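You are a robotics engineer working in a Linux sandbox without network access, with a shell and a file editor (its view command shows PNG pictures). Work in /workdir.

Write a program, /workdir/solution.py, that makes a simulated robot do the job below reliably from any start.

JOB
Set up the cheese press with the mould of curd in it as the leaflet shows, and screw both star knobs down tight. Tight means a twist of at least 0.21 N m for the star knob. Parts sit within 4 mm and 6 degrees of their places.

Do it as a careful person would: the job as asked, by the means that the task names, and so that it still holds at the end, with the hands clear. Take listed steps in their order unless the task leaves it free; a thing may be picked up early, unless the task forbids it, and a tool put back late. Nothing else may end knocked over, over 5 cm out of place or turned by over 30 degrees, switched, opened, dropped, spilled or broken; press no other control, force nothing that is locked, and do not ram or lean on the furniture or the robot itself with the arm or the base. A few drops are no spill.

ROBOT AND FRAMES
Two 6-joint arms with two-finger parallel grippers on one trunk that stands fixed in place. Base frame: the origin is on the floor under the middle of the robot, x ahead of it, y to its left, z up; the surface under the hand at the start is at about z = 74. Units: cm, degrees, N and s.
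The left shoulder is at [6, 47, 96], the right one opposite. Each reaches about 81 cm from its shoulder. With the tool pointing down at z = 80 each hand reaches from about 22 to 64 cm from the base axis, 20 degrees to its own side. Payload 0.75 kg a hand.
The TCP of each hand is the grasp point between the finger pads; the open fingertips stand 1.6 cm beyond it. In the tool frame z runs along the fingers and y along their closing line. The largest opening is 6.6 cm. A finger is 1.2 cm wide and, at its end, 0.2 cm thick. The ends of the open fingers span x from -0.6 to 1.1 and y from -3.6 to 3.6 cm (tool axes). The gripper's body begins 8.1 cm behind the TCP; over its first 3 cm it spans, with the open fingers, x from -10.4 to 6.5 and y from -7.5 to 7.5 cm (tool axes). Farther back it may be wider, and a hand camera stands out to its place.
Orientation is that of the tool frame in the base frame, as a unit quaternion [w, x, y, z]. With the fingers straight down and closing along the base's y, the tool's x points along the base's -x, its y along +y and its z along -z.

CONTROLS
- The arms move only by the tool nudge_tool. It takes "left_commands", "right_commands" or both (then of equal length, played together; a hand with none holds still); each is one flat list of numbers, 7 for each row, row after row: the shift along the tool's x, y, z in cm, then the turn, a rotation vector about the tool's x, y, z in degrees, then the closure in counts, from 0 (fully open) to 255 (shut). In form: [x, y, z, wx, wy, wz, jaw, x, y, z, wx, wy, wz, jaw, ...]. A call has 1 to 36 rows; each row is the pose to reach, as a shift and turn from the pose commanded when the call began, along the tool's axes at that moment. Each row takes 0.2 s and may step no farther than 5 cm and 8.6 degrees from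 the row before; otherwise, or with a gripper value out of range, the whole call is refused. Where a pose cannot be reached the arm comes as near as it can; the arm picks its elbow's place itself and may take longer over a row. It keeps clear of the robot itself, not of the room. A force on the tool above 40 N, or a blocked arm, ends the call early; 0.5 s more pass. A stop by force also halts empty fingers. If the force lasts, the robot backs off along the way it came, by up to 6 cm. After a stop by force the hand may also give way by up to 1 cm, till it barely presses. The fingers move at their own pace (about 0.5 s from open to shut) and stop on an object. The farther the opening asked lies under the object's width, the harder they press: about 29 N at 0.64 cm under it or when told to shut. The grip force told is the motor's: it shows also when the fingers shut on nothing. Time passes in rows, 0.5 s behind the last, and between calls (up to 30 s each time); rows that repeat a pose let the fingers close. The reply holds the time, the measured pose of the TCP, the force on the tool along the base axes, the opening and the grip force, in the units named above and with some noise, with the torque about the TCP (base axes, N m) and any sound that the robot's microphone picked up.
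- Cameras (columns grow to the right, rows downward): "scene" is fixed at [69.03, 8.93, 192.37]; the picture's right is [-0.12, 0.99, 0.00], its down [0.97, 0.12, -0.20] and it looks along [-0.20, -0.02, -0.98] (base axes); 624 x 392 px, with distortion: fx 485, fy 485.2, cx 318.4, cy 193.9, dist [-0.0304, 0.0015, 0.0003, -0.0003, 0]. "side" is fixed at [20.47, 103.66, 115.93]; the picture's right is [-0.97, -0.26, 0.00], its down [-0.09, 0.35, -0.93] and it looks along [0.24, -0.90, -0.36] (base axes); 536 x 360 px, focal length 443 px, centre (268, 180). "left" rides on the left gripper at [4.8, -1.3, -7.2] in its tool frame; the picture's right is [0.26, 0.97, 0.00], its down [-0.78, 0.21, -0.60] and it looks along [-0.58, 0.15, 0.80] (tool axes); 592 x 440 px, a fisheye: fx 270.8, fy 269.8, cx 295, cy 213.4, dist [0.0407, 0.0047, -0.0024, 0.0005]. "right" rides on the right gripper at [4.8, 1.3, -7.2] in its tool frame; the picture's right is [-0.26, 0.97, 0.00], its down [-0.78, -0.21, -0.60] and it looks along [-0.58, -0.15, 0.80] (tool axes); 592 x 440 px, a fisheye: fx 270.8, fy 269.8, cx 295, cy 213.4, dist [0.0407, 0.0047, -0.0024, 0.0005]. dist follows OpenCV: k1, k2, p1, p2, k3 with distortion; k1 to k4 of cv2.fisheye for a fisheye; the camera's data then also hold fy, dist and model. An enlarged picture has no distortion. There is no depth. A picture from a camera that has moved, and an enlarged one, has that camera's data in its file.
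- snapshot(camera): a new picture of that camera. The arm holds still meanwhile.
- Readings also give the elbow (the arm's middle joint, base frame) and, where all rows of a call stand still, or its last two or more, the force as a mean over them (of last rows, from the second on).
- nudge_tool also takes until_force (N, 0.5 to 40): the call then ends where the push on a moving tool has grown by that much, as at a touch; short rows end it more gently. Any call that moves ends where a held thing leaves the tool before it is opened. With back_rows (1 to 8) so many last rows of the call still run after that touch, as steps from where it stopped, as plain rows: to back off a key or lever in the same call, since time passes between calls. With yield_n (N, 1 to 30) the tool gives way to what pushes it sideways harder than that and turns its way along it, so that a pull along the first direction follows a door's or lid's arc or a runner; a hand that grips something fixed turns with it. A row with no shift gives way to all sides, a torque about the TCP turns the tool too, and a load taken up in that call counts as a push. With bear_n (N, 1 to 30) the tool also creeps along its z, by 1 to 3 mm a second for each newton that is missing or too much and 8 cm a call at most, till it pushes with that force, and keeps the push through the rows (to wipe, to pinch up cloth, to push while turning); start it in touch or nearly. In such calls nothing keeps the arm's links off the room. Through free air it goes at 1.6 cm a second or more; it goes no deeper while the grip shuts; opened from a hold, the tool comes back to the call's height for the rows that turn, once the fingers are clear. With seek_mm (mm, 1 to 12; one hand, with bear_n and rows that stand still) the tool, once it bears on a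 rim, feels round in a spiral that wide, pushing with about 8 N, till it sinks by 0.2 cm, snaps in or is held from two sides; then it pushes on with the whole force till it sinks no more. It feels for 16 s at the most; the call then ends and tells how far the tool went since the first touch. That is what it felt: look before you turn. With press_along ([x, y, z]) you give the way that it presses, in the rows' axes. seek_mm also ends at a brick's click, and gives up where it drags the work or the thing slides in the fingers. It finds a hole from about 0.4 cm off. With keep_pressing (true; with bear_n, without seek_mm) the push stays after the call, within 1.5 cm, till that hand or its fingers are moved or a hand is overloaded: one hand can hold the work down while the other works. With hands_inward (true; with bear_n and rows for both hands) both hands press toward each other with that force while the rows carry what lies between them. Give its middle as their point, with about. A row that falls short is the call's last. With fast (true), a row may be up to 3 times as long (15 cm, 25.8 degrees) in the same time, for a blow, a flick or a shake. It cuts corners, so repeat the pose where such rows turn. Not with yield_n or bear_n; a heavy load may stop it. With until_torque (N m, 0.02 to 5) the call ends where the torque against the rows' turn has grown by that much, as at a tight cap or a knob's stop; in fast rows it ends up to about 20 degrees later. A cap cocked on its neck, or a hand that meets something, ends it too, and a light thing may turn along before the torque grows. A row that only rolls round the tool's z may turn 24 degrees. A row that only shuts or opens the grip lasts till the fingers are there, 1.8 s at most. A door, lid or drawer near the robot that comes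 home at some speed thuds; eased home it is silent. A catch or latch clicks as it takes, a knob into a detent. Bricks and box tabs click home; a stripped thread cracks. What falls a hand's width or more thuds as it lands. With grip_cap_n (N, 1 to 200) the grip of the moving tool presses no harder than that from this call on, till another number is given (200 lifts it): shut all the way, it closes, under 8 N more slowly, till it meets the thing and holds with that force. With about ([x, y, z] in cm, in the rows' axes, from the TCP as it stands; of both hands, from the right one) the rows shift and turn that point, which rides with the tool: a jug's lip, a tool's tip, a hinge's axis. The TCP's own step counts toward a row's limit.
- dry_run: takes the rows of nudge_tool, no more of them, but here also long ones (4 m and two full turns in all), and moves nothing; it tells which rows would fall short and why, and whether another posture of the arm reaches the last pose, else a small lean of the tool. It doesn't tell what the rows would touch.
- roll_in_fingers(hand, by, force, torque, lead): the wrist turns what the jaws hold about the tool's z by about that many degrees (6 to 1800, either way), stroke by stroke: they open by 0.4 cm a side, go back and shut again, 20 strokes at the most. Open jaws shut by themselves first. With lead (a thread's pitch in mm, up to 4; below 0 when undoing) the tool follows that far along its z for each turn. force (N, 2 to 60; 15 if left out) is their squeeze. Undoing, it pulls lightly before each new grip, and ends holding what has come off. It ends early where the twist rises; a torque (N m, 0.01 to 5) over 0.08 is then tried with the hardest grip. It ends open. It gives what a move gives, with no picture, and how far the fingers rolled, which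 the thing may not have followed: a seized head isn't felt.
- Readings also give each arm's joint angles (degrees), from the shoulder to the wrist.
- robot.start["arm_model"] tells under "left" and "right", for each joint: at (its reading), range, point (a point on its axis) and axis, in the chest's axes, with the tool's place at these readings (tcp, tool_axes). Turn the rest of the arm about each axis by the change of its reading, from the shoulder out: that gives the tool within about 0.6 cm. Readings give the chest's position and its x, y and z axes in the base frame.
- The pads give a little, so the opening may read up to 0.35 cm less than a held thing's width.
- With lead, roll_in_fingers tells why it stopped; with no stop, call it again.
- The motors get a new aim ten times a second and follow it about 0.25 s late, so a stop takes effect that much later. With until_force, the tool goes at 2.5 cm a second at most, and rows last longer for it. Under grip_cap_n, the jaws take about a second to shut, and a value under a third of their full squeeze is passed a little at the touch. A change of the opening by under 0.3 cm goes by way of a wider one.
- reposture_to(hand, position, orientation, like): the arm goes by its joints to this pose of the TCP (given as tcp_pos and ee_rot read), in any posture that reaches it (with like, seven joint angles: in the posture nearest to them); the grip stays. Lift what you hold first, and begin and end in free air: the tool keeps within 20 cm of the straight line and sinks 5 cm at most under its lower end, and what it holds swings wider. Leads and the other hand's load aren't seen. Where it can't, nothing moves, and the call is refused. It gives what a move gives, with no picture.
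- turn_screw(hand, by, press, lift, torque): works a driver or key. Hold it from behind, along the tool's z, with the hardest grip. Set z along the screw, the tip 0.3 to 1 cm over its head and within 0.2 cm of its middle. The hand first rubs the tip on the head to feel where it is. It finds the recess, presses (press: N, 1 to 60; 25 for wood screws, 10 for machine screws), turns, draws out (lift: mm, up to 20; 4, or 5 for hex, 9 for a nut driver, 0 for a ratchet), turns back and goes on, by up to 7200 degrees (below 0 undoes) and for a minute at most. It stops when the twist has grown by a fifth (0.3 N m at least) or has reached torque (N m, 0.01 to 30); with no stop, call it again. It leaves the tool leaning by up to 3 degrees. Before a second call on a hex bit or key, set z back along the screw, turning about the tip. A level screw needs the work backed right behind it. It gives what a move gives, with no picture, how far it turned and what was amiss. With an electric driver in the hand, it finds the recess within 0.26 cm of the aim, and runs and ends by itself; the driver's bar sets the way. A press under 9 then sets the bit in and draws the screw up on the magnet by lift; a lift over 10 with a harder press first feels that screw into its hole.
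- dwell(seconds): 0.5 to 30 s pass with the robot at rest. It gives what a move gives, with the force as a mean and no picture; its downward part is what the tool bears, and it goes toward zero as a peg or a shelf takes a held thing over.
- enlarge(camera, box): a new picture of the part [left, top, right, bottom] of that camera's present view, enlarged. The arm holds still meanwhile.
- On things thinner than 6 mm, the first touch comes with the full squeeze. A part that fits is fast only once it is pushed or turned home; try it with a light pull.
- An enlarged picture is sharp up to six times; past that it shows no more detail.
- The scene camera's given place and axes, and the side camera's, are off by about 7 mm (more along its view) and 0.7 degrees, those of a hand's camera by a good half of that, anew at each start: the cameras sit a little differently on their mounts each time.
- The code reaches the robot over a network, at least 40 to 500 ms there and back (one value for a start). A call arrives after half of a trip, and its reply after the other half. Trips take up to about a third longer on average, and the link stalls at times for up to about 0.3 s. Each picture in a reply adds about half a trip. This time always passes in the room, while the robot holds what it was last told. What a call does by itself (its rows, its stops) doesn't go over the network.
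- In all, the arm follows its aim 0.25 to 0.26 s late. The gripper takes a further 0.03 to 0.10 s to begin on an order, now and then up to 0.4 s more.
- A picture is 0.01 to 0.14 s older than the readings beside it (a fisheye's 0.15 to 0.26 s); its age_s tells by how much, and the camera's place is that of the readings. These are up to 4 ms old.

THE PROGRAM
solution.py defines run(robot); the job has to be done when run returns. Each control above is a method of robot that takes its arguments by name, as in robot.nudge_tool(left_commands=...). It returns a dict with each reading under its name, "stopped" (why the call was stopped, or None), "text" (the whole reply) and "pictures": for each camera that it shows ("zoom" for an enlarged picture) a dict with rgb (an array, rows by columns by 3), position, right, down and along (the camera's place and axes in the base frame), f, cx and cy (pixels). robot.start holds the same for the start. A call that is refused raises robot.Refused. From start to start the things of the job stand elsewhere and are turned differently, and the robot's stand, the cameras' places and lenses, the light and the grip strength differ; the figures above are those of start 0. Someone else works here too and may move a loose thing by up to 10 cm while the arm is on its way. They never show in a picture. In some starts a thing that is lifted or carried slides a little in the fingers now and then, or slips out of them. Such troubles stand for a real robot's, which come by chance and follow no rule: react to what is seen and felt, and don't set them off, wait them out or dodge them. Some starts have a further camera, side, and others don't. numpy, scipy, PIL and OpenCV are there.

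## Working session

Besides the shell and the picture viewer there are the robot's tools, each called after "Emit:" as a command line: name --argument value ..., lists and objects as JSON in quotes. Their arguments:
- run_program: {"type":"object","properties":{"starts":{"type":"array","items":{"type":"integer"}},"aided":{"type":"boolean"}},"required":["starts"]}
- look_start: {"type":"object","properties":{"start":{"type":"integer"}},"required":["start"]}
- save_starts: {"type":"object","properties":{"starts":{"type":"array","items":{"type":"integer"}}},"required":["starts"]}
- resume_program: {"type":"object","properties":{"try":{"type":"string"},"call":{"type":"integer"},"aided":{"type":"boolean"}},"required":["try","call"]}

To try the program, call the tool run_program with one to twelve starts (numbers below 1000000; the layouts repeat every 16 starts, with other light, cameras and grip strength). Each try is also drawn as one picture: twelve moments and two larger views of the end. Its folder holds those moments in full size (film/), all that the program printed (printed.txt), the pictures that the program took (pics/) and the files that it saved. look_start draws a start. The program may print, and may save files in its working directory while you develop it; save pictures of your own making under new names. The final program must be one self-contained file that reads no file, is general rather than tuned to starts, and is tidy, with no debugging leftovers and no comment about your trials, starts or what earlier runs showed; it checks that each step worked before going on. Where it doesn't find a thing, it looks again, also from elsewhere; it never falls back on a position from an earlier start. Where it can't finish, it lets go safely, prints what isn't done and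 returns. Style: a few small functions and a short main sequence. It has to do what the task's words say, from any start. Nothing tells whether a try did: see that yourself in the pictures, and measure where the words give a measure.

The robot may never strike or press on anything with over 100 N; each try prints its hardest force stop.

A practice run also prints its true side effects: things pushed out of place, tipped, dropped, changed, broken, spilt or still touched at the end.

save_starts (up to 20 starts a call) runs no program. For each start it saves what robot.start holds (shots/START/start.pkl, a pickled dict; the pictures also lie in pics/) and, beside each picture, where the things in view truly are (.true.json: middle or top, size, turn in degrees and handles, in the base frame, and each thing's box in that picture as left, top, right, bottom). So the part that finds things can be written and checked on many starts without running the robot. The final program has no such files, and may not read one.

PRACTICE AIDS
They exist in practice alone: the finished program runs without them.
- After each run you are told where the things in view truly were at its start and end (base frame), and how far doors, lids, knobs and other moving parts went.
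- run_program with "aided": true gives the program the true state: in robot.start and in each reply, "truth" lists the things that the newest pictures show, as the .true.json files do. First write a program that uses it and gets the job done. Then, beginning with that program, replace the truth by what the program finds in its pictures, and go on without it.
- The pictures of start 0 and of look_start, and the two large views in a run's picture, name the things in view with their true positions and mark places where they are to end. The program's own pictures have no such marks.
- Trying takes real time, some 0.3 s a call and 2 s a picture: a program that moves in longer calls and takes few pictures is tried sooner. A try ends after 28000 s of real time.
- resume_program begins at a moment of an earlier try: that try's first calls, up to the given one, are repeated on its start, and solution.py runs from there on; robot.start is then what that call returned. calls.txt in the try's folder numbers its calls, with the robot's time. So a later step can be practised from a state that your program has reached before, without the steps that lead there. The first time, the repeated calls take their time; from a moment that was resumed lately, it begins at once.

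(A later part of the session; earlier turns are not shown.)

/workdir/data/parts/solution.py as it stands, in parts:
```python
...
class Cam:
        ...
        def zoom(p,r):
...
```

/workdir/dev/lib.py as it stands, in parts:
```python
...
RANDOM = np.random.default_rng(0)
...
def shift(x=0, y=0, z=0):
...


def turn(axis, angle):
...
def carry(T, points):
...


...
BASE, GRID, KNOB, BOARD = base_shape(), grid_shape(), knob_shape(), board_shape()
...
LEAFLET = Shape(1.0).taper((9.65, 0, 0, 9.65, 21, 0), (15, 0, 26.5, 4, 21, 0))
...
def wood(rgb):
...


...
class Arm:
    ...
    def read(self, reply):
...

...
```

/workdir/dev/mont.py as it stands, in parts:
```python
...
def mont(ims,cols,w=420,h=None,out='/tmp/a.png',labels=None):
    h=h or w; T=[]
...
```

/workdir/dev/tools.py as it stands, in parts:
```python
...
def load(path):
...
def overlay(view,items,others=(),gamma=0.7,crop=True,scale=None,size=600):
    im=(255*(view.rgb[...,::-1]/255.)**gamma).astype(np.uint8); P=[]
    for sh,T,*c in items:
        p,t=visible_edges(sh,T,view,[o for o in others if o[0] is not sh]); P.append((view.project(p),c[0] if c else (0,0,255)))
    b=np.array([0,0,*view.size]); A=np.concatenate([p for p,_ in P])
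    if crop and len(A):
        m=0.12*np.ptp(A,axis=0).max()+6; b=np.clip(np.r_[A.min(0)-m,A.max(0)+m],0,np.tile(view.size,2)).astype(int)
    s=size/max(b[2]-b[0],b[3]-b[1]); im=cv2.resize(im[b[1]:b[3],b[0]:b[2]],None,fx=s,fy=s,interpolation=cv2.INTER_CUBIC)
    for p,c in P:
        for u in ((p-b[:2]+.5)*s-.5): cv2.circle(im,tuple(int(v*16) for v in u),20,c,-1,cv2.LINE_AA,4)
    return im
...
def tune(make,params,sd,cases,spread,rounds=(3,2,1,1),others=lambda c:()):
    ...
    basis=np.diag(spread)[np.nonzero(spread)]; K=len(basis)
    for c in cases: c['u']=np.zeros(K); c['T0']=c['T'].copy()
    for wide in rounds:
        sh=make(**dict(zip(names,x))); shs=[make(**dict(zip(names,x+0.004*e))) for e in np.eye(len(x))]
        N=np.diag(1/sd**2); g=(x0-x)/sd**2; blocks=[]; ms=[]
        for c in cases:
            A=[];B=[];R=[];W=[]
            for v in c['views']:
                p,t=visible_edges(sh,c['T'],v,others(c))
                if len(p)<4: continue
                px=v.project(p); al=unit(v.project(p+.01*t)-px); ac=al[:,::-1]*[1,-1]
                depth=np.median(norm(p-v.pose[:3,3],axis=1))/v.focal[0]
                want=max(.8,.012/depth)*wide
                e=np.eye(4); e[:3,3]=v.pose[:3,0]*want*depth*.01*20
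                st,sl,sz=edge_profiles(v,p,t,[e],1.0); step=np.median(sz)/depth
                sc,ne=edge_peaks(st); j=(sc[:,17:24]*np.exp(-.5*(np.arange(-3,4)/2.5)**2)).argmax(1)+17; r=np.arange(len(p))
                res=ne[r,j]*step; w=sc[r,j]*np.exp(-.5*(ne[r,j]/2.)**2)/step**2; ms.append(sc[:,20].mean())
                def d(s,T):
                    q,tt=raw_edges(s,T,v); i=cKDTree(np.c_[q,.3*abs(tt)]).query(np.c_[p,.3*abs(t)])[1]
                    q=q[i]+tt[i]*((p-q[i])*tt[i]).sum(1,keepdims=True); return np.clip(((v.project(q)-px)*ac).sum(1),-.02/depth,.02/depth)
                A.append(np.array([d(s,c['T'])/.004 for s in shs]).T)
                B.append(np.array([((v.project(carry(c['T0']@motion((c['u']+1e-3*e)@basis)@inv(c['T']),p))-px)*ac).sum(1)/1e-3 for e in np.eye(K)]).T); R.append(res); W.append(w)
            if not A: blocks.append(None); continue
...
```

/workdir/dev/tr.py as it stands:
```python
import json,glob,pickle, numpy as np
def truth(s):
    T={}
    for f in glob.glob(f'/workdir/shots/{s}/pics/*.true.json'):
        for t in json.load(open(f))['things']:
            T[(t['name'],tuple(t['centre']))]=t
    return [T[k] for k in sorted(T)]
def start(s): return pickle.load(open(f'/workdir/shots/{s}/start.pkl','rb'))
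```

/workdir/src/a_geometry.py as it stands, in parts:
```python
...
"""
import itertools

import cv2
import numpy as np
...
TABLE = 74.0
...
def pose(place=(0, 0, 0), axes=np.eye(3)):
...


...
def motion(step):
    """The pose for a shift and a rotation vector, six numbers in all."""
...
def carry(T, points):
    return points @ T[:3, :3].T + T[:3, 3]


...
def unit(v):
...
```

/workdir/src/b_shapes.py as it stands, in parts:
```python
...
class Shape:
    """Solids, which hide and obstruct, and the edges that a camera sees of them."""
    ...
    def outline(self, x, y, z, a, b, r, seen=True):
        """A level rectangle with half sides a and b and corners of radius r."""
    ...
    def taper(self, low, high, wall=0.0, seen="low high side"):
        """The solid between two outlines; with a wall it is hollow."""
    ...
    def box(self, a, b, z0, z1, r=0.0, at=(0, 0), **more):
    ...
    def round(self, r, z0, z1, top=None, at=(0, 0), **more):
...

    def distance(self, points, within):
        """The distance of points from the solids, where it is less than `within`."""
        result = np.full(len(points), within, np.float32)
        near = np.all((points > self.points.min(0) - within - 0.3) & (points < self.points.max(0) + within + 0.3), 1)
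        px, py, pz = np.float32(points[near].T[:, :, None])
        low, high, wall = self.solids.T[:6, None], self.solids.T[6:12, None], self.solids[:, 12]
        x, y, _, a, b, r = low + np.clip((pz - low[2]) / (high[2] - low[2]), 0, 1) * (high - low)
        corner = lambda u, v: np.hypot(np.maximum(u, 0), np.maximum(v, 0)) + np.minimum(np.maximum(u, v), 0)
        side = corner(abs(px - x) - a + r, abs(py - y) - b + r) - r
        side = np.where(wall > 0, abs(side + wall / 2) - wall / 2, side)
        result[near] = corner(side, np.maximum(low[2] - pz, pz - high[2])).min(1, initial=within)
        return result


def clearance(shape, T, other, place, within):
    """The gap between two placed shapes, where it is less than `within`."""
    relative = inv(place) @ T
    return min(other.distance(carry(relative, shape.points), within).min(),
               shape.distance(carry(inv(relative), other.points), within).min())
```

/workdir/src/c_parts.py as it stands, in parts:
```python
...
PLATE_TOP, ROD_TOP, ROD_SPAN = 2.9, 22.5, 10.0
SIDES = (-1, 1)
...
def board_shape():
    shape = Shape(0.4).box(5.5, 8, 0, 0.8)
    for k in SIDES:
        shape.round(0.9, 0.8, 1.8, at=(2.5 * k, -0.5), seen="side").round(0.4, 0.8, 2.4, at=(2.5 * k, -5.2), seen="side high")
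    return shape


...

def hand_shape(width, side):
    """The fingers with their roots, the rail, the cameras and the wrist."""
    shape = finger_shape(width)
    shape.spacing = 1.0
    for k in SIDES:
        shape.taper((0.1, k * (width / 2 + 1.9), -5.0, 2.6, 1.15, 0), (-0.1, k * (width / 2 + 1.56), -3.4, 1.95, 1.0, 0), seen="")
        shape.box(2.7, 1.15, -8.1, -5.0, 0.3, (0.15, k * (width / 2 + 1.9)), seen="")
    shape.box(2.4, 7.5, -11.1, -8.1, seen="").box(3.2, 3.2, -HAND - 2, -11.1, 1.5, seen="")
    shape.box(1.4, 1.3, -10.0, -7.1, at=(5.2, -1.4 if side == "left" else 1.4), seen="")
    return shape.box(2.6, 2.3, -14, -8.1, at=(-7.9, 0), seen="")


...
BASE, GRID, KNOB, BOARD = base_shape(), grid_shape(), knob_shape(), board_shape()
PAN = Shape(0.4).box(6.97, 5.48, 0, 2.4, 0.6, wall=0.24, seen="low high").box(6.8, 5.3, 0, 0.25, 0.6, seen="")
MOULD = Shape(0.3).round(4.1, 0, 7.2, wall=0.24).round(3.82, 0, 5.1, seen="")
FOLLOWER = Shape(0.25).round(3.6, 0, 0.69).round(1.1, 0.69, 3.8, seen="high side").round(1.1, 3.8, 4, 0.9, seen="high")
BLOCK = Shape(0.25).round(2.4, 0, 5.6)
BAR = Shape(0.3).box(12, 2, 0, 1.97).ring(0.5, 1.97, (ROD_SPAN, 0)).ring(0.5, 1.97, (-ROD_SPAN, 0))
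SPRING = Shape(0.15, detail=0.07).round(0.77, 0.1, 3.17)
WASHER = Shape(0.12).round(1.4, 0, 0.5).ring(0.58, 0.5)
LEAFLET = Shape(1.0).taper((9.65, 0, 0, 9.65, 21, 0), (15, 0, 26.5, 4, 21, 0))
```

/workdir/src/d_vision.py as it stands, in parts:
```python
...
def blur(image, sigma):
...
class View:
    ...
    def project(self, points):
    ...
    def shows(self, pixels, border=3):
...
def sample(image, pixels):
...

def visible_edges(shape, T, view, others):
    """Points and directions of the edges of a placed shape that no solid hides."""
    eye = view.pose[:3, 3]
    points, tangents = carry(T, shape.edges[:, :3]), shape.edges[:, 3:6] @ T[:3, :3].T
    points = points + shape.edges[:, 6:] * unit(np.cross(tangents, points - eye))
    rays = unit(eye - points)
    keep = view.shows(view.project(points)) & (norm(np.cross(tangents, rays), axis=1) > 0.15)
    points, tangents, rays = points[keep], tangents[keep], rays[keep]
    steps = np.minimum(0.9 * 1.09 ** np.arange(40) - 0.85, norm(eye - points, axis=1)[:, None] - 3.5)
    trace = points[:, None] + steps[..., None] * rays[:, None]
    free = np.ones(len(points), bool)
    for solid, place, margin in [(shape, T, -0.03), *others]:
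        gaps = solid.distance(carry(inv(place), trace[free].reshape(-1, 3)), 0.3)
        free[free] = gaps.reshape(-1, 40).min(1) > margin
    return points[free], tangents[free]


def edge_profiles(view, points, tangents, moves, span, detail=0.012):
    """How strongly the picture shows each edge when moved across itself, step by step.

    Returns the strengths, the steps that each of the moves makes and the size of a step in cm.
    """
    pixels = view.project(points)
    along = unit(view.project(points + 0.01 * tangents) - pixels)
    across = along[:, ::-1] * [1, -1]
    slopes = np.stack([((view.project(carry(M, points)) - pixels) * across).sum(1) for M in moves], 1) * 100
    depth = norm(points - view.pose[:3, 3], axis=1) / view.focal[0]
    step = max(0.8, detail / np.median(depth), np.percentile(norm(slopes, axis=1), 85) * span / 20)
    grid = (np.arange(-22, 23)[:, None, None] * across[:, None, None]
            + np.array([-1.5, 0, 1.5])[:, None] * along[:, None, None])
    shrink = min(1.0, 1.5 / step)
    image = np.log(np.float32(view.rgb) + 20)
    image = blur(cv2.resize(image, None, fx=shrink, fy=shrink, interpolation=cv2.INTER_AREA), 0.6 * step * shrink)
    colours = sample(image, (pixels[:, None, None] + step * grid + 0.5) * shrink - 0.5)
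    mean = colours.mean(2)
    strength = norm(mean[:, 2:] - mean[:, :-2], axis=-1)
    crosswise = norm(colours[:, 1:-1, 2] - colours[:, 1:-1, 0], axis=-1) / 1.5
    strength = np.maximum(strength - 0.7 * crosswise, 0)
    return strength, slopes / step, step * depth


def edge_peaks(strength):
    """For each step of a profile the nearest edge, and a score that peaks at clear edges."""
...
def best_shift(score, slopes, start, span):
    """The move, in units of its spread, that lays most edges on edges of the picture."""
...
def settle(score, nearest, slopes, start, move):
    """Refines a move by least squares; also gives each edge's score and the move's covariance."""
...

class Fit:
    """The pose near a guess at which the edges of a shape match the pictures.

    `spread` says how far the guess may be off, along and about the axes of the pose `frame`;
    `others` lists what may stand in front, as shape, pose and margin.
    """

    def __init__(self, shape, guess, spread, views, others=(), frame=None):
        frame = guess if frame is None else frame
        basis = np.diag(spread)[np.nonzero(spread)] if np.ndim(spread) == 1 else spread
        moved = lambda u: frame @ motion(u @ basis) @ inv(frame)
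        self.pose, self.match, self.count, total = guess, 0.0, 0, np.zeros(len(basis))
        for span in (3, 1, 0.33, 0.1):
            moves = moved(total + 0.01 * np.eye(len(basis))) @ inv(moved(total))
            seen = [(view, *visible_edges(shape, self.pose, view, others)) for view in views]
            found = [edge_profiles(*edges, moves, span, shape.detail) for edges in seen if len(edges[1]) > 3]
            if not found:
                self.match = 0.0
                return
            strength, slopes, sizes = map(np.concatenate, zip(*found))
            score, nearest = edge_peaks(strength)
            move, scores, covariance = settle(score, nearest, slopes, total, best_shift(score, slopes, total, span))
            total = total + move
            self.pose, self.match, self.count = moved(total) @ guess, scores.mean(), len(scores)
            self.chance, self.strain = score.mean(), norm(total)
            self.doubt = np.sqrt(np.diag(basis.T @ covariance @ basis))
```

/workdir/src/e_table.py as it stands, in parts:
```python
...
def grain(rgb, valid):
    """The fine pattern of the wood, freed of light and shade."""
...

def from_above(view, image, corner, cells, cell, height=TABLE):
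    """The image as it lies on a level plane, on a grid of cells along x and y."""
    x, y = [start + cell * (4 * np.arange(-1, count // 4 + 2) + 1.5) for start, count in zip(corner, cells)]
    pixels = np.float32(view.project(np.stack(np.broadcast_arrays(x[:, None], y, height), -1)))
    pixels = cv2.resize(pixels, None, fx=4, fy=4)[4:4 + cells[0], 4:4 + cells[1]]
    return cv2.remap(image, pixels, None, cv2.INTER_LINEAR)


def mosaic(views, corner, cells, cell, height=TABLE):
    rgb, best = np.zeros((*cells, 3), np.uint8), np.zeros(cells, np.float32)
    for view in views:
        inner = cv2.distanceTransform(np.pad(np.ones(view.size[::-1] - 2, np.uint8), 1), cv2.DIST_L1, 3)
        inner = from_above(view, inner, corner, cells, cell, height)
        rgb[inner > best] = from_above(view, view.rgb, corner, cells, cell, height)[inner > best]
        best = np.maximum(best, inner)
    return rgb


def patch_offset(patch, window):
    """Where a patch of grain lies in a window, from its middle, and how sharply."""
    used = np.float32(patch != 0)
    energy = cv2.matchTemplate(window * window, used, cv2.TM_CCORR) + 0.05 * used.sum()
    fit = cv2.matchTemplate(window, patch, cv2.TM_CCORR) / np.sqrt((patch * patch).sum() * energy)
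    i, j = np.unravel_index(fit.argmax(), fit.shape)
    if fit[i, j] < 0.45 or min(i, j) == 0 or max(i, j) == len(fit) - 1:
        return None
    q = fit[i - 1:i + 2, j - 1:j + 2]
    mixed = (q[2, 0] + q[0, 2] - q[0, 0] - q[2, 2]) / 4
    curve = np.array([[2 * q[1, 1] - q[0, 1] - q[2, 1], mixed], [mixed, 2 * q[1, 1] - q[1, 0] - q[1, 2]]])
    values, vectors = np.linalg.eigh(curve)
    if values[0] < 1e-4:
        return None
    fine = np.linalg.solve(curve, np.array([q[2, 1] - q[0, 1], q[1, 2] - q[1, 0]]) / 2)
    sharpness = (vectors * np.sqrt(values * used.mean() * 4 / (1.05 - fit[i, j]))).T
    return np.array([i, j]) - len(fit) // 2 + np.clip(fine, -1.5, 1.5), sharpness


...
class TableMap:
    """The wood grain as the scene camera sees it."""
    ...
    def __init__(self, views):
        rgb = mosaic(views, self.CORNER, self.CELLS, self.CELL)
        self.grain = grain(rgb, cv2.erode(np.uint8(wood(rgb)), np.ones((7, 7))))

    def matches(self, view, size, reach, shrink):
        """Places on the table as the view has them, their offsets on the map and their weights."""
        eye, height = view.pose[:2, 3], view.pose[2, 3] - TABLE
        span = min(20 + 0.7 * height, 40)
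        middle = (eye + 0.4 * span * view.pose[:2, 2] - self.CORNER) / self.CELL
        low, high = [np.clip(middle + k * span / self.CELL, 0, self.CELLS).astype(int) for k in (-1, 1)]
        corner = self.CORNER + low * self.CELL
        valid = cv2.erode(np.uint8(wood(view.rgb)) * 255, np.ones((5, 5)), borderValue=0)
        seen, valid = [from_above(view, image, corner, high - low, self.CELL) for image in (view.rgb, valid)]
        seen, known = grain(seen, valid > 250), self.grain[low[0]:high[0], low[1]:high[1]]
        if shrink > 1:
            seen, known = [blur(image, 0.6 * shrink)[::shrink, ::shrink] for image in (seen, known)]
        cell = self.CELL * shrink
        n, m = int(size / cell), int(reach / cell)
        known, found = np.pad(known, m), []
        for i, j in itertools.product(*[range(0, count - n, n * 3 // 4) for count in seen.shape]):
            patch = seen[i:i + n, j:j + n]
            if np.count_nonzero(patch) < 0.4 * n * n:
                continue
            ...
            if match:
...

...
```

View /tmp/a.png

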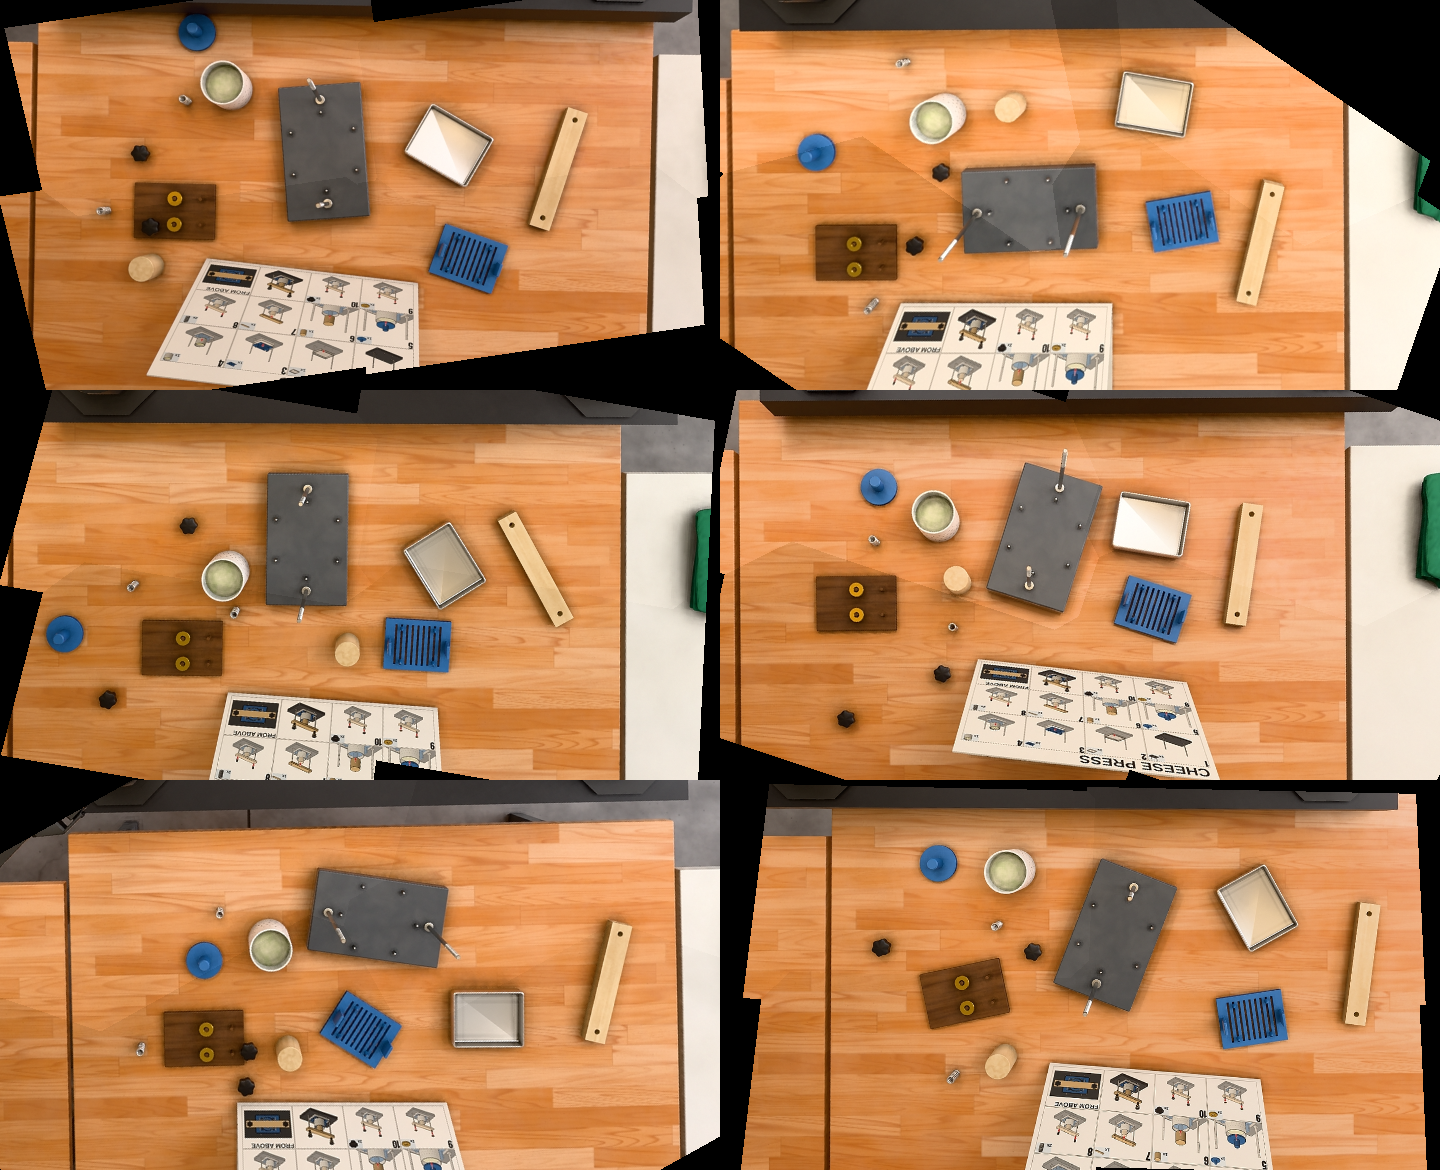

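```bash
cd /workdir/dev && cat > t_col.py <<'EOF'
from tools import *
import collections
F={'press base':(13,8,2.9),'whey pan':(6.5,5,1),'draining grid':(6.5,5,.7),'cheese mould':(2.8,2.8,7),'follower':(2.5,2.5,.7),'pressing block':(1.6,1.6,5.6),'cross bar':(11,1.6,2),'spring':(.5,.5,2),'brass washer':(1,1,2.3),'star knob':(1,1,2.1),'peg board':(5,7.5,.8)}
S=collections.defaultdict(list); ims=[]
def feat(c): l=np.log(c+20.); return np.stack([l.mean(-1),l[...,0]-l[...,1],l[...,2]-l[...,1]],-1)
for s in range(12):
    vs=[load(f) for f in sorted(glob.glob(f'/workdir/data/sv{s}/pics/*zoom.png'))]; t=[t for t in truth(s) if t['name']=='press base'][0]
    T=shift(*t['centre'][:2],74)@turn('z',t['yaw']); f=Fit(BASE,T,[1,1,1,.5,.5,1],vs); fix=T@inv(f.pose)
    for v in vs: v.pose=fix@v.pose; v.ref=np.median(feat(v.rgb[wood(v.rgb)]),0)
    S['ref'].append(vs[0].ref[None]); S['table'].append(feat(vs[1].rgb[wood(vs[1].rgb)])[::50]-vs[1].ref)
    for t in truth(s):
        if t['name'] not in F and t['name']!='leaflet': continue
        T=shift(*t['centre'][:2],74)@turn('z',t['yaw'])
        if t['name']=='leaflet':
            T=T@turn('z',90)@shift(-9.65); ims.append(overlay(vs[2],[(LEAFLET,T)],size=400)); u=RANDOM.random((300,2)); P=carry(T,np.c_[u[:,0]*6,u[:,1]*40-20,u[:,0]*12])
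        else: a,b,h=F[t['name']]; P=carry(T,np.c_[RANDOM.uniform(-1,1,(300,2))*[a,b],np.full(300,h)])
        v=max(vs[:4],key=lambda v:v.shows(v.project(P)).mean()); S[t['name']].append(feat(sample(blur(np.float32(v.rgb),1),v.project(P)[:,None])[:,0])-v.ref)
        if t['name']=='peg board' and s==2:
            f=Fit(BOARD,T,[.3,.3,0,0,0,1],vs[:4]); ims.append(overlay(v,[(BOARD,f.pose)],size=400))
for k,v in S.items():
    m=np.array([np.median(a,0) for a in v]); print('%-15s'%k,m.mean(0),'between',m.std(0),'min',m.min(0),'max',m.max(0),'within',np.mean([a.std(0) for a in v],0))
mont(ims[:3],3,400,400)
EOF
python3 t_col.py
```

```text
ref             [ 5.066  0.386 -0.466] between [0.072 0.016 0.042] min [ 4.941  0.357 -0.548] max [ 5.201  0.42  -0.405] within [0. 0. 0.]
table           [ 0.001 -0.     0.   ] between [0.001 0.001 0.001] min [-0.002 -0.003 -0.001] max [0.003 0.001 0.003] within [0.216 0.089 0.139]
brass washer    [-0.497 -0.089 -0.866] between [0.114 0.023 0.101] min [-0.619 -0.128 -1.029] max [-0.237 -0.045 -0.615] within [0.152 0.039 0.256]
cheese mould    [ 0.15  -0.342  0.222] between [0.038 0.015 0.045] min [ 0.103 -0.367  0.15 ] max [ 0.223 -0.321  0.281] within [0.151 0.01  0.043]
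cross bar       [ 0.229 -0.197  0.137] between [0.028 0.009 0.027] min [ 0.175 -0.21   0.073] max [ 0.267 -0.174  0.177] within [0.117 0.02  0.045]
draining grid   [-0.421 -0.816  0.766] between [0.058 0.07  0.059] min [-0.489 -0.943  0.675] max [-0.312 -0.659  0.922] within [0.237 0.195 0.077]
follower        [-0.387 -0.981  0.838] between [0.116 0.123 0.071] min [-0.723 -1.213  0.741] max [-0.274 -0.781  0.991] within [0.151 0.108 0.031]
peg board       [-0.725  0.03  -0.12 ] between [0.055 0.013 0.065] min [-0.787  0.002 -0.195] max [-0.617  0.046  0.008] within [0.139 0.04  0.216]
press base      [-0.361 -0.344  0.415] between [0.063 0.014 0.047] min [-0.47  -0.367  0.356] max [-0.268 -0.325  0.501] within [0.088 0.034 0.034]
pressing block  [ 0.3   -0.217  0.205] between [0.057 0.012 0.049] min [ 0.239 -0.237  0.142] max [ 0.413 -0.19   0.29 ] within [0.02  0.008 0.013]
spring          [-0.038 -0.265  0.352] between [0.208 0.046 0.071] min [-0.673 -0.313  0.171] max [ 0.16  -0.114  0.453] within [0.245 0.045 0.055]
star knob       [-1.079 -0.23   0.35 ] between [0.085 0.025 0.054] min [-1.233 -0.288  0.251] max [-0.915 -0.189  0.434] within [0.143 0.044 0.054]
whey pan        [ 0.267 -0.283  0.287] between [0.09  0.025 0.051] min [ 0.124 -0.327  0.221] max [ 0.456 -0.247  0.375] within [0.166 0.026 0.039]
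leaflet         [ 0.433 -0.33   0.437] between [0.013 0.001 0.01 ] min [ 0.42  -0.331  0.427] max [ 0.446 -0.328  0.447] within [0.353 0.049 0.075]
```

View /tmp/a.png

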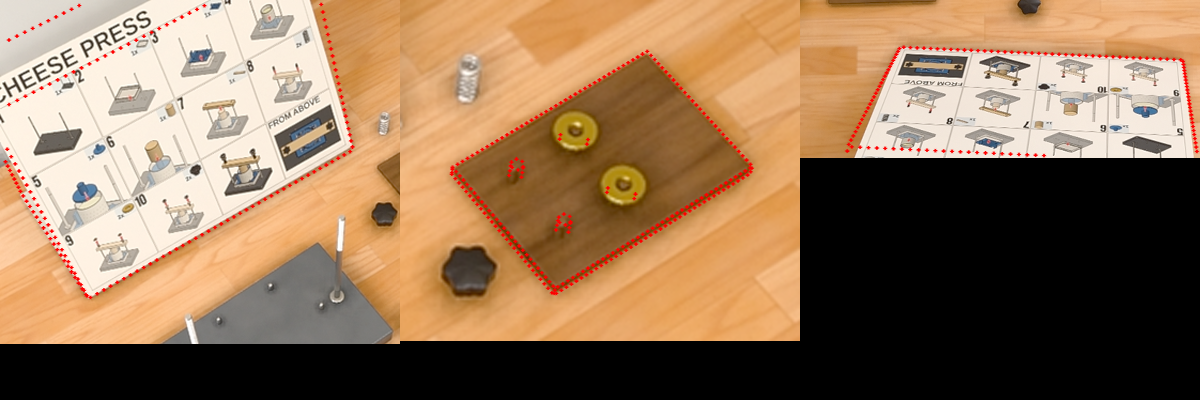

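```bash
cd /workdir && python3 - <<'EOF'
p='/workdir/src/b_shapes.py'; s=open(p).read()
i=s.index('def clearance')
s=s[:i]+'''def clearance(shape, poses, other, place, within):
    """The gaps between a shape at some poses and another shape, where they are less than `within`."""
    relative, gaps = inv(place) @ poses, np.full(len(poses), float(within))
    near = np.all(abs(carry(relative, shape.middle[None])[:, 0] - other.middle) < other.half + norm(shape.half) + within, 1)
    if near.any():
        for a, b, T in ((shape, other, relative[near]), (other, shape, inv(relative[near]))):
            found = b.distance(carry(T, a.probes).reshape(-1, 3), within).reshape(len(T), -1)
            gaps[near] = np.minimum(gaps[near], found.min(1))
    return gaps


def in_sight(points, eye, solids):
    """Which points no solid hides from the eye; solids are given as shape, pose and margin."""
    steps = np.minimum(0.9 * 1.09 ** np.arange(40) - 0.85, norm(eye - points, axis=1)[:, None] - 3.5)
    trace = points[:, None] + steps[..., None] * unit(eye - points)[:, None]
    free = np.ones(len(points), bool)
    for shape, place, margin in solids:
        gaps = shape.distance(carry(inv(place), trace[free].reshape(-1, 3)), margin + 0.1)
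        free[free] = gaps.reshape(-1, 40).min(1) > margin
    return free


'''
s=s.replace('''        near = np.all((points > self.points.min(0) - within - 0.3) & (points < self.points.max(0) + within + 0.3), 1)
''','''        near = np.all(abs(points - self.middle) < self.half + within, 1)
''').replace('''    def distance(self''','''    @cached_property
    def middle(self):
        return (self.points.max(0) + self.points.min(0)) / 2

    @cached_property
    def half(self):
        return np.ptp(self.points, axis=0) / 2 + 0.2

    @cached_property
    def probes(self):
        """The outermost points, thinned out."""
        points = self.points[np.argsort(-norm(self.points - self.middle, axis=1))]
        return points[np.unique(points // 0.9, axis=0, return_index=True)[1]]

    def distance(self''')
open(p,'w').write(s)
p='/workdir/src/a_geometry.py'; s=open(p).read()
s=s.replace("import itertools\n","import itertools\nfrom functools import cached_property, lru_cache\n").replace("    return points @ T[:3, :3].T + T[:3, 3]","    return points @ np.swapaxes(T[..., :3, :3], -1, -2) + (T[:3, 3] if T.ndim == 2 else T[:, None, :3, 3])")
open(p,'w').write(s)
p='/workdir/src/d_vision.py'; s=open(p).read()
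i=s.index('def visible_edges'); j=s.index('def edge_profiles')
s=s[:i]+'''def visible_edges(bodies, view, others, most=450):
    """Points and directions of the edges of placed shapes that a view shows."""
    eye = view.pose[:3, 3]
    points = np.concatenate([carry(T, shape.edges[:, :3]) for shape, T in bodies])
    tangents = np.concatenate([shape.edges[:, 3:6] @ T[:3, :3].T for shape, T in bodies])
    points += np.concatenate([shape.edges[:, 6:] for shape, _ in bodies]) * unit(np.cross(tangents, points - eye))
    keep = view.shows(view.project(points)) & (norm(np.cross(tangents, unit(points - eye)), axis=1) > 0.15)
    nearness = keep / norm(points - eye, axis=1) ** 2
    keep &= np.arange(len(keep)) * 0.618 % 1 * nearness.sum() < 1.5 * most * nearness
    keep[keep] = in_sight(points[keep], eye, [*others, *[(shape, T, -0.03) for shape, T in bodies]])
    return points[keep], tangents[keep]


'''+s[j:]
i=s.index('class Fit:')
s=s[:i]+'''class Fit:
    """The motion that lays the edges of some placed shapes on those in the pictures.

    `spread` says how far they may be off, along and about the axes of the pose `frame`, as six
    numbers or as a covariance; `others` lists what may stand in front of them.
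    """

    def __init__(self, bodies, spread, frame, views, others=()):
        basis = np.diag(spread)[np.nonzero(spread)] if np.ndim(spread) == 1 else np.linalg.cholesky(spread).T
        moved = lambda units: frame @ motion(units @ basis) @ inv(frame)
        detail, total = max(shape.detail for shape, _ in bodies), np.zeros(len(basis))
        self.change, self.match, self.count = np.eye(4), 0.0, 0
        for span in (3, 1, 0.33, 0.1):
            placed = [(shape, self.change @ T) for shape, T in bodies]
            moves = moved(total + 0.01 * np.eye(len(basis))) @ inv(self.change)
            seen = [(view, *visible_edges(placed, view, others)) for view in views]
            found = [edge_profiles(*edges, moves, span, detail) for edges in seen if len(edges[1]) > 3]
            if not found:
                self.change, self.match, self.count = np.eye(4), 0.0, 0
                break
            strength, slopes = map(np.concatenate, zip(*found))
            score, nearest = edge_peaks(strength)
            move, scores, covariance = settle(score, nearest, slopes, total, best_shift(score, slopes, total, span))
            total = total + move
            self.change, self.match, self.count = moved(total), scores.mean(), len(scores)
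            self.chance, self.covariance = score.mean(), basis.T @ covariance @ basis
            if np.percentile(norm(slopes, axis=1), 85) * span < 15:
                break
        self.pose = self.change @ bodies[0][1]


'''
s=s.replace("return strength, slopes / step, step * depth","return strength, slopes / step").replace("Returns the strengths, the steps that each of the moves makes and the size of a step in cm.","Also gives the steps by which each of the moves carries each edge.").replace("span, detail=0.012)","span, detail)")
open(p,'w').write(s)
p='/workdir/src/e_table.py'; s=open(p).read()
i=s.index('def mosaic'); j=s.index('def patch_offset')
s=s[:i]+'''def mosaic(views, images, corner, cells, cell):
    """Joins images made from the views; each cell comes from the view that has it most central."""
    result, best = None, np.zeros(cells, np.float32)
    for view, image in zip(views, images):
        inner = cv2.distanceTransform(np.pad(np.ones(view.size[::-1] - 2, np.uint8), 1), cv2.DIST_L1, 3)
        inner = from_above(view, inner, corner, cells, cell)
        result = image * 0 if result is None else result
        result[inner > best] = image[inner > best]
        best = np.maximum(best, inner)
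    return result


def grain_from_above(view, corner, cells, cell):
    valid = cv2.erode(np.uint8(wood(view.rgb)) * 255, np.ones((5, 5)), borderValue=0)
    rgb, valid = [from_above(view, image, corner, cells, cell) for image in (view.rgb, valid)]
    return grain(rgb, valid > 250)


'''+s[j:]
s=s.replace("cell, height=TABLE):\n    \"\"\"The image as it lies on a level plane","cell):\n    \"\"\"The image as it lies on the table").replace("x[:, None], y, height)","x[:, None], y, TABLE)")
s=s.replace('''        rgb = mosaic(views, self.CORNER, self.CELLS, self.CELL)
        self.grain = grain(rgb, cv2.erode(np.uint8(wood(rgb)), np.ones((7, 7))))
''','''        grid = self.CORNER, self.CELLS, self.CELL
        self.grain = mosaic(views, (grain_from_above(view, *grid) for view in views), *grid)
''').replace('''        valid = cv2.erode(np.uint8(wood(view.rgb)) * 255, np.ones((5, 5)), borderValue=0)
        seen, valid = [from_above(view, image, corner, high - low, self.CELL) for image in (view.rgb, valid)]
        seen, known = grain(seen, valid > 250), self.grain[low[0]:high[0], low[1]:high[1]]
''','''        seen = grain_from_above(view, corner, high - low, self.CELL)
        known = self.grain[low[0]:high[0], low[1]:high[1]]
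''')
open(p,'w').write(s)
p='/workdir/src/c_parts.py'; s=open(p).read()
s=s.replace("shape.round(0.9, 0.8, 1.8, at=(2.5 * k, -0.5), seen=\"side\").round(0.4, 0.8, 2.4, at=(2.5 * k, -5.2), seen=\"side high\")","shape.round(0.9, 0.8, 1.8, at=(2.5 * k, -0.5), seen=\"side\")\n        shape.round(0.36, 0.8, 2.4, at=(2.5 * k, -5.5), seen=\"side high\")")
s=s.replace("def hand_shape","@lru_cache(maxsize=64)\ndef hand_shape")
s=s.replace('''LEAFLET = Shape(1.0).taper((9.65, 0, 0, 9.65, 21, 0), (15, 0, 26.5, 4, 21, 0))
''','''LEAFLET = Shape(1.0).taper((9.6, 0, 0, 9.6, 21, 0), (13.6, 0, 26.5, 0.2, 21, 0), seen="low side")
STAND = Shape(2.0).box(9, 70, 0, 9.5, at=(9, 0))
SPINS = np.arange(0, 360, 15)


class Kind:
    """A kind of thing: its shape, its looks from above, and how it may be gripped.

    `period` is the turn after which it looks the same, 0 if it is round. `colour` is that of
    its `face` (half sides, corner radius, height) against the table. `holds` lists the places
    for the pads (x, y, z, heading of the tool); there the thing is `thick`, and the fingertips
    reach `beyond` that place.
    """

    def __init__(self, name, shape, period, colour, face, holds=(), thick=0.0, beyond=0.8):
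        self.name, self.shape, self.period, self.colour, self.face = name, shape, period, colour, face
        self.holds, self.thick, self.beyond = np.array(holds, float), thick, beyond
        self.radius = norm(shape.half[:2]) if period > 60 else shape.half[0]


def all_round(height, spins=SPINS):
    return [(0, 0, height, spin) for spin in spins]


def along(places, y, height):
    return [(x, y, height, spin) for x in places for spin in (0, 180)]


def across(x, places, height):
    return [(x, y, height, spin) for y in places for spin in (90, 270)]


KINDS = {kind.name: kind for kind in (
    Kind("base", BASE, 180, (-0.36, -0.34, 0.42), (13, 8, 0.2, PLATE_TOP)),
    Kind("leaflet", LEAFLET, 360, (0.42, -0.33, 0.42), (7, 21, 0, 6.2)),
    Kind("peg board", BOARD, 360, (-0.72, 0.03, -0.12), (5.5, 8, 0, 0.8)),
    Kind("draining grid", GRID, 180, (-0.42, -0.82, 0.77), (6.55, 5.05, 0, 0.7),
         across(5.88, [0], 3.1) + across(-5.88, [0], 3.1), 0.5, 1.0),
    Kind("follower", FOLLOWER, 0, (-0.39, -0.98, 0.84), (3.6, 3.6, 3.6, 0.7), all_round(3.0), 2.2),
    Kind("whey pan", PAN, 180, (0.25, -0.29, 0.3), (7, 5.5, 0.6, 2.0),
         [hold for k in SIDES for hold in along([-3, 0, 3], 5.36 * k, 1.75) + across(6.85 * k, [-2.5, 0, 2.5], 1.75)], 0.3),
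    Kind("cross bar", BAR, 180, (0.23, -0.2, 0.14), (12, 2, 0, 2), along(range(-6, 7, 2), 0, 1.3), 4.0, 0.7),
    Kind("mould", MOULD, 0, (0.22, -0.34, 0.28), (4.1, 4.1, 4.1, 6.5),
         [(3.95 * np.cos(np.radians(a)), 3.95 * np.sin(np.radians(a)), 6.55, a + 90 * k) for a in SPINS for k in SIDES], 0.3),
    Kind("pressing block", BLOCK, 0, (0.3, -0.22, 0.2), (2.4, 2.4, 2.4, 5.6), all_round(4.2), 4.8, 1.0),
    Kind("star knob", KNOB, 60, (-1.08, -0.23, 0.35), (1.5, 1.5, 1.5, 2.1), all_round(1.6, range(0, 360, 60)), 3.1, 0.6),
    Kind("washer", WASHER, 0, (-0.45, -0.09, -0.8), (1.4, 1.4, 1.4, 0.5), all_round(0.25), 2.8, 0.5),
    Kind("spring", SPRING, 0, (0.0, -0.27, 0.35), (0.8, 0.8, 0.8, 1.7), all_round(2.2), 1.6))}


class Thing:
    """One thing in the room."""

    def __init__(self, kind, place):
        self.kind, self.name, self.shape, self.pose = kind, kind.name, kind.shape, place
        self.fitted = False
''')
open(p,'w').write(s)
EOF
cat > src/f_survey.py <<'EOF'
# ---------------------------------------------------------------- finding things

def screens(things, margin=0.05):
    return [(thing.shape, thing.pose, margin) for thing in things]


def colours(rgb):
    """Brightness, redness and blueness, as logarithms."""
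    light = np.log(blur(np.float32(rgb), 0.8) + 20)
    return np.stack([light.mean(-1), light[..., 0] - light[..., 1], light[..., 2] - light[..., 1]], -1)


def face_points(kind):
    """Points on the upper face of a kind of thing, and points just around it."""
    a, b, r, height = kind.face
    spacing, rim = (a + b) / 7, 0.5 + 0.04 * a
    on, around = Shape(spacing), Shape(spacing).outline(0, 0, 0, a + rim, b + rim, r + rim)
    for scale in (0.85, 0.55):
        on.outline(0, 0, 0, a * scale, b * scale, r * scale)
    place = shift(3.15, 0, height) @ turn("y", -63) if kind.name == "leaflet" else shift(z=height)
    return carry(place, on.points), carry(place, around.points)


def rest_height(kind, place, things):
    """The height of what lies under a thing."""
    for thing in things:
        x, y = carry(inv(thing.pose), np.r_[place[:2], TABLE])[:2]
        a, b, _, height = thing.kind.face
        if thing.name == "peg board" and kind.name == "washer" and np.hypot(abs(x) - 2.5, y + 0.5) < 1.5:
            return TABLE + 1.8
        if thing.name in ("peg board", "base") and kind.radius < 3 and abs(x) < a - 0.3 and abs(y) < b - 0.3:
            return TABLE + height
    return TABLE


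class Survey:
    """The colours on the table, as seen from one place."""
    CORNER, CELLS, CELL = TableMap.CORNER, (390, 720), 0.2

    def __init__(self, views):
        self.views, self.eye = views, views[0].pose[:3, 3]
        grid = self.CORNER, self.CELLS, self.CELL
        images = (colours(view.rgb) for view in views)
        images = (image - np.median(image[wood(view.rgb)], 0) for view, image in zip(views, images))
        self.colours = mosaic(views, (from_above(view, image, *grid) for view, image in zip(views, images)), *grid)

    def scores(self, kind, places, headings, likeness):
        """How well the kind's face covers its colour at each of these places and headings."""
        means = []
        for points in face_points(kind):
            points = carry(turn("z", headings), points)[None] + places[:, None, None] - self.eye
            cells = (points[..., :2] * (TABLE - self.eye[2]) / points[..., 2:] + self.eye[:2] - self.CORNER) / self.CELL
            means.append(sample(likeness, cells[..., ::-1]).mean(-1))
        return means[0] - 0.6 * means[1]

    def guesses(self, kind, things):
        """Poses at which the colours suggest such a thing, the likeliest first, with their scores."""
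        tolerance = np.array([0.25, 0.05, 0.08]) + abs(np.array(kind.colour)) * [0.1, 0.15, 0.2]
        likeness = np.float32(np.exp(-0.25 * (((self.colours - kind.colour) / tolerance) ** 2).sum(-1)))
        size = min(kind.face[:2])
        stride = int(np.clip(size, 1, 5))
        cells = np.argwhere(blur(likeness, size * 2)[::stride, ::stride] > 0.25) * stride
        middle = face_points(kind)[0].mean(0)
        share = 1 - middle[2] / (self.eye[2] - TABLE)
        places = self.eye[:2] + (self.CORNER + cells * self.CELL - self.eye[:2]) * share - middle[:2]
        places = np.c_[places, np.full(len(places), TABLE)][(places[:, 0] > 17) & (abs(places[:, 1]) < 68)]
        headings = np.arange(-24, 25, 4) if kind.name == "leaflet" else np.arange(0, 180 if kind.period > 60 else 1, 6)
        if not len(places):
            return
        scores = np.concatenate([self.scores(kind, part, headings, likeness)
                                 for part in np.array_split(places, len(places) // 200 + 1)])
        for _ in range(40):
            i, j = np.unravel_index(scores.argmax(), scores.shape)
            score, place = scores[i, j], places[i].copy()
            if score < 0.2:
                return
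            scores[norm(places - place, axis=1) < size + 1] = 0
            lift = rest_height(kind, place, things) - TABLE
            place += lift * (self.eye - place) / (self.eye - place)[2]
            if in_sight((place + middle + [0, 0, 0.3])[None], self.eye, screens(things, 0.3))[0]:
                yield pose(place) @ turn("z", headings[j]), score

    def find(self, kind, things):
        """The likeliest thing of a kind that is not among the known things, or None."""
        found = []
        for guess, score in itertools.islice(self.guesses(kind, things), 3):
            if found and score < 0.7 * found[0][1]:
                break
            spins = {60: (0, 20, 40), 360: (0, 180) if kind.name == "peg board" else (0,)}.get(kind.period, (0,))
            spread = [0.5, 0.5, 0, 0, 0, {0: 0, 60: 8}.get(kind.period, 3)]
            for spin in spins:
                fit = Fit([(kind.shape, guess @ turn("z", spin))], spread, guess, self.views, screens(things))
                found.append((score + fit.match, score, fit))
        _, score, fit = max(found, key=lambda entry: entry[0], default=(0, 0, None))
        self.last = [(round(float(s), 2), round(float(f.match), 2)) for _, s, f in found]
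        return Thing(kind, fit.pose) if fit and fit.match > 0.4 else None


EOF
python3 dev/build.py && cd dev && python3 - <<'EOF'
s=open('tools.py').read()
s=s.replace("p,t=visible_edges(sh,T,view,[o for o in others if o[0] is not sh])","p,t=visible_edges([(sh,T)],view,[o for o in others if o[0] is not sh],2000)").replace("visible_edges(sh,c['T'],v,others(c))","visible_edges([(sh,c['T'])],v,others(c),2000)").replace("st,sl,sz=edge_profiles(v,p,t,[e],1.0); step=np.median(sz)/depth","step=want; st,sl=edge_profiles(v,p,t,[np.eye(4)],1.0,want*depth)")
s+='''
NAMES={'press base':'base','cheese mould':'mould','brass washer':'washer'}
def true_things(s):
    out=[]
    for t in truth(s):
        n=NAMES.get(t['name'],t['name'])
        if n in KINDS:
            T=shift(*t['centre'][:2],round(t['centre'][2]-t['size'][2]/2,1))@turn('z',t['yaw']); T[2,3]=74 if T[2,3]<74.2 else T[2,3]
            out.append(Thing(KINDS[n],T@turn('z',90)@shift(-9.65) if n=='leaflet' else T))
    return out
'''
open('tools.py','w').write(s)
EOF
cat > t_find.py <<'EOF'
from tools import *
ORDER=list(KINDS); ORDER=ORDER[:-3]+[n for n in ORDER[-3:] for _ in (0,1)]
for s in range(12):
    vs=[load(f) for f in sorted(glob.glob(f'/workdir/data/sv{s}/pics/*zoom.png'))]; TT=true_things(s); T=[t for t in TT if t.name=='base'][0].pose
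    f=Fit([(BASE,T)],[1,1,1,.5,.5,1],T,vs); fix=T@inv(f.pose)
    for v in vs: v.pose=fix@v.pose
    t0=time.time(); S=Survey(vs[:4]); things=[]; out=[]
    for n in ORDER:
        t=S.find(KINDS[n],things)
        if t is None: out.append(f'{n[:5]}:NONE{S.last}'); continue
        things.append(t); c=[u for u in TT if u.name==n]; e=min([norm(u.pose[:3,3]-t.pose[:3,3]) for u in c],default=-1); b=max(S.last,key=sum)
        out.append(f'{n.split()[-1][:4]}:{e:.1f}/{b[0]:.1f}/{b[1]:.1f}'+('!!'+str(S.last) if e>.7 else ''))
    print(s,round(time.time()-t0,1),' '.join(out))
EOF
python3 t_find.py
```

```text
0 4.9 base:0.0/0.9/0.9 leaf:-1.0/0.6/0.6 boar:5.0/0.4/0.5!![(0.38, 0.37), (0.38, 0.33), (0.37, 0.51), (0.37, 0.47), (0.28, 0.33), (0.28, 0.34)] grid:0.2/0.7/0.8 foll:0.2/0.8/0.8 pan:0.5/0.9/0.6 bar:0.2/0.9/0.8 moul:0.3/0.6/0.8 bloc:0.1/0.7/0.7 knob:0.2/0.7/0.9 knob:0.2/0.7/0.9 wash:1.0/0.7/0.9!![(0.74, 0.94), (0.74, 0.93)] wash:1.1/0.7/0.9!![(0.74, 0.0), (0.74, 0.93)] spri:0.1/0.8/0.8 sprin:NONE[(0.68, 0.1), (0.68, 0.15), (0.68, 0.13)]
1 4.8 base:0.0/0.9/0.9 leaf:-1.0/0.6/0.7 boar:0.2/0.6/0.8 grid:0.3/0.8/0.8 foll:0.2/0.6/0.8 pan:0.6/0.7/0.8 bar:0.4/0.9/0.8 moul:0.1/0.6/0.8 bloc:0.4/0.8/0.8 knob:0.3/0.8/0.9 knob:0.3/0.8/0.9 wash:0.3/0.8/0.9 wash:0.3/0.8/0.8 spri:0.2/0.7/0.9 spri:0.3/0.6/0.7
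2 5.7 base:0.0/0.9/0.8 leaf:2.3/0.7/0.6!![(0.67, 0.57), (0.63, 0.1), (0.6, 0.3)] boar:0.1/0.6/0.8 grid:0.3/0.8/0.8 foll:0.2/0.9/0.8 pan:0.2/0.8/0.8 bar:0.3/0.9/0.9 moul:0.3/0.6/0.7 bloc:0.2/0.8/0.8 knob:0.1/0.8/0.9 knob:0.1/0.8/0.9 wash:0.3/0.8/0.9 wash:0.4/0.8/0.8 spri:0.3/0.7/0.7 spri:30.1/0.6/0.7!![(0.67, 0.45), (0.66, 0.5), (0.6, 0.65)]
3 4.6 base:0.0/0.9/0.8 leaf:0.0/0.6/0.8 boar:0.0/0.6/0.9 grid:0.0/0.8/0.8 foll:0.0/0.8/0.8 pan:0.0/0.7/0.7 bar:0.1/0.8/0.8 moul:0.0/0.6/0.8 bloc:0.1/0.9/0.9 knob:0.1/0.7/0.9 knob:0.1/0.7/1.0 wash:0.0/0.7/0.9 wash:0.1/0.7/1.0 spri:0.1/0.7/0.8 sprin:NONE[(0.7, 0.23), (0.69, 0.23), (0.69, 0.33)]
4 4.3 base:0.0/0.9/0.8 leaf:-1.0/0.6/0.9 boar:-1.0/0.7/0.8 grid:0.3/0.7/0.8 foll:0.4/0.8/0.8 pan:0.3/0.9/0.9 bar:0.4/0.9/0.8 moul:0.1/0.6/0.7 bloc:0.2/0.7/0.8 knob:0.3/0.8/0.9 knob:0.3/0.8/0.9 wash:0.2/0.8/0.9 wash:0.2/0.8/0.9 spri:0.2/0.5/0.7 spri:35.4/0.6/0.5!![(0.57, 0.4), (0.56, 0.53), (0.53, 0.54)]
5 4.1 base:0.0/1.0/0.7 leaf:-1.0/0.6/0.7 boar:0.1/0.6/0.8 grid:0.2/0.8/0.8 foll:0.1/0.9/0.8 pan:0.2/0.8/0.8 bar:0.2/1.0/0.7 moul:0.1/0.7/0.7 bloc:0.1/0.8/0.7 knob:0.0/0.7/0.8 knob:0.0/0.7/0.8 wash:0.0/0.8/0.9 wash:0.0/0.8/0.9 spri:0.1/0.7/0.7 spri:0.1/0.7/0.7
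6 5.0 base:0.0/0.9/0.8 leaf:-1.0/0.6/0.6 boar:0.3/0.6/0.8 grid:0.1/0.7/0.8 foll:0.2/0.7/0.8 pan:0.2/0.8/0.7 bar:0.3/0.8/0.9 moul:0.2/0.6/0.8 bloc:0.1/0.9/0.8 knob:0.4/0.8/0.8 knob:0.5/0.8/0.9 wash:0.3/0.7/0.9 wash:0.3/0.7/0.9 spri:0.2/0.7/0.8 spri:0.3/0.7/0.8
7 4.8 base:0.0/0.9/0.8 leaf:-1.0/0.6/0.9 boar:0.4/0.5/0.8 grid:0.3/0.7/0.9 foll:0.4/0.9/0.8 pan:0.2/0.8/0.8 bar:0.4/0.9/0.7 moul:0.2/0.6/0.8 bloc:0.1/0.8/0.8 knob:0.2/0.8/0.9 knob:0.2/0.8/0.9 wash:0.4/0.8/0.8 wash:0.4/0.8/0.9 spri:0.3/0.7/0.8 spri:0.2/0.7/0.7
8 5.3 base:0.0/0.9/0.8 leaf:-1.0/0.7/0.5 boar:0.2/0.6/0.9 grid:0.2/0.7/0.8 foll:0.3/0.9/0.8 pan:0.2/0.8/0.7 bar:0.3/0.8/0.9 moul:0.1/0.7/0.8 bloc:0.1/0.8/0.8 knob:0.1/0.7/0.8 knob:0.1/0.7/0.9 wash:0.2/0.8/0.9 wash:0.2/0.8/0.9 spri:0.1/0.7/0.7 spri:0.3/0.6/0.6
9 4.3 base:0.1/0.9/0.8 leaf:-1.0/0.6/0.7 boar:-1.0/0.6/0.8 grid:0.3/0.6/0.8 foll:0.3/0.9/0.8 pan:0.3/0.7/0.7 bar:0.4/0.9/0.8 moul:0.1/0.7/0.8 bloc:0.3/0.8/0.8 knob:0.3/0.8/0.8 knob:0.3/0.8/0.8 wash:0.3/0.8/0.9 wash:0.3/0.8/0.9 spri:0.3/0.7/0.8 spri:0.5/0.6/0.6
10 4.9 base:0.0/1.0/0.8 leaf:-1.0/0.6/0.9 boar:0.1/0.6/0.8 grid:0.1/0.7/0.8 foll:0.0/0.9/0.9 pan:0.1/0.8/0.8 bar:0.1/0.9/0.9 moul:0.1/0.7/0.8 bloc:0.0/0.9/0.9 knob:0.1/0.8/0.9 knob:0.1/0.8/0.9 wash:0.0/0.8/0.8 wash:0.1/0.8/1.0 spri:0.1/0.7/0.8 spri:0.0/0.7/0.8
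11 4.8 base:0.0/0.9/0.8 leaf:-1.0/0.6/0.5 boar:0.0/0.6/0.8 grid:0.0/0.7/0.9 foll:0.1/0.9/0.8 pan:0.1/0.8/0.8 bar:0.1/0.9/0.9 moul:0.1/0.7/0.7 bloc:0.1/0.7/0.8 knob:0.0/0.8/0.9 knob:0.1/0.8/0.9 wash:0.1/0.8/0.8 wash:0.1/0.8/1.0 spri:0.1/0.7/0.8 spri:0.2/0.6/0.7
```

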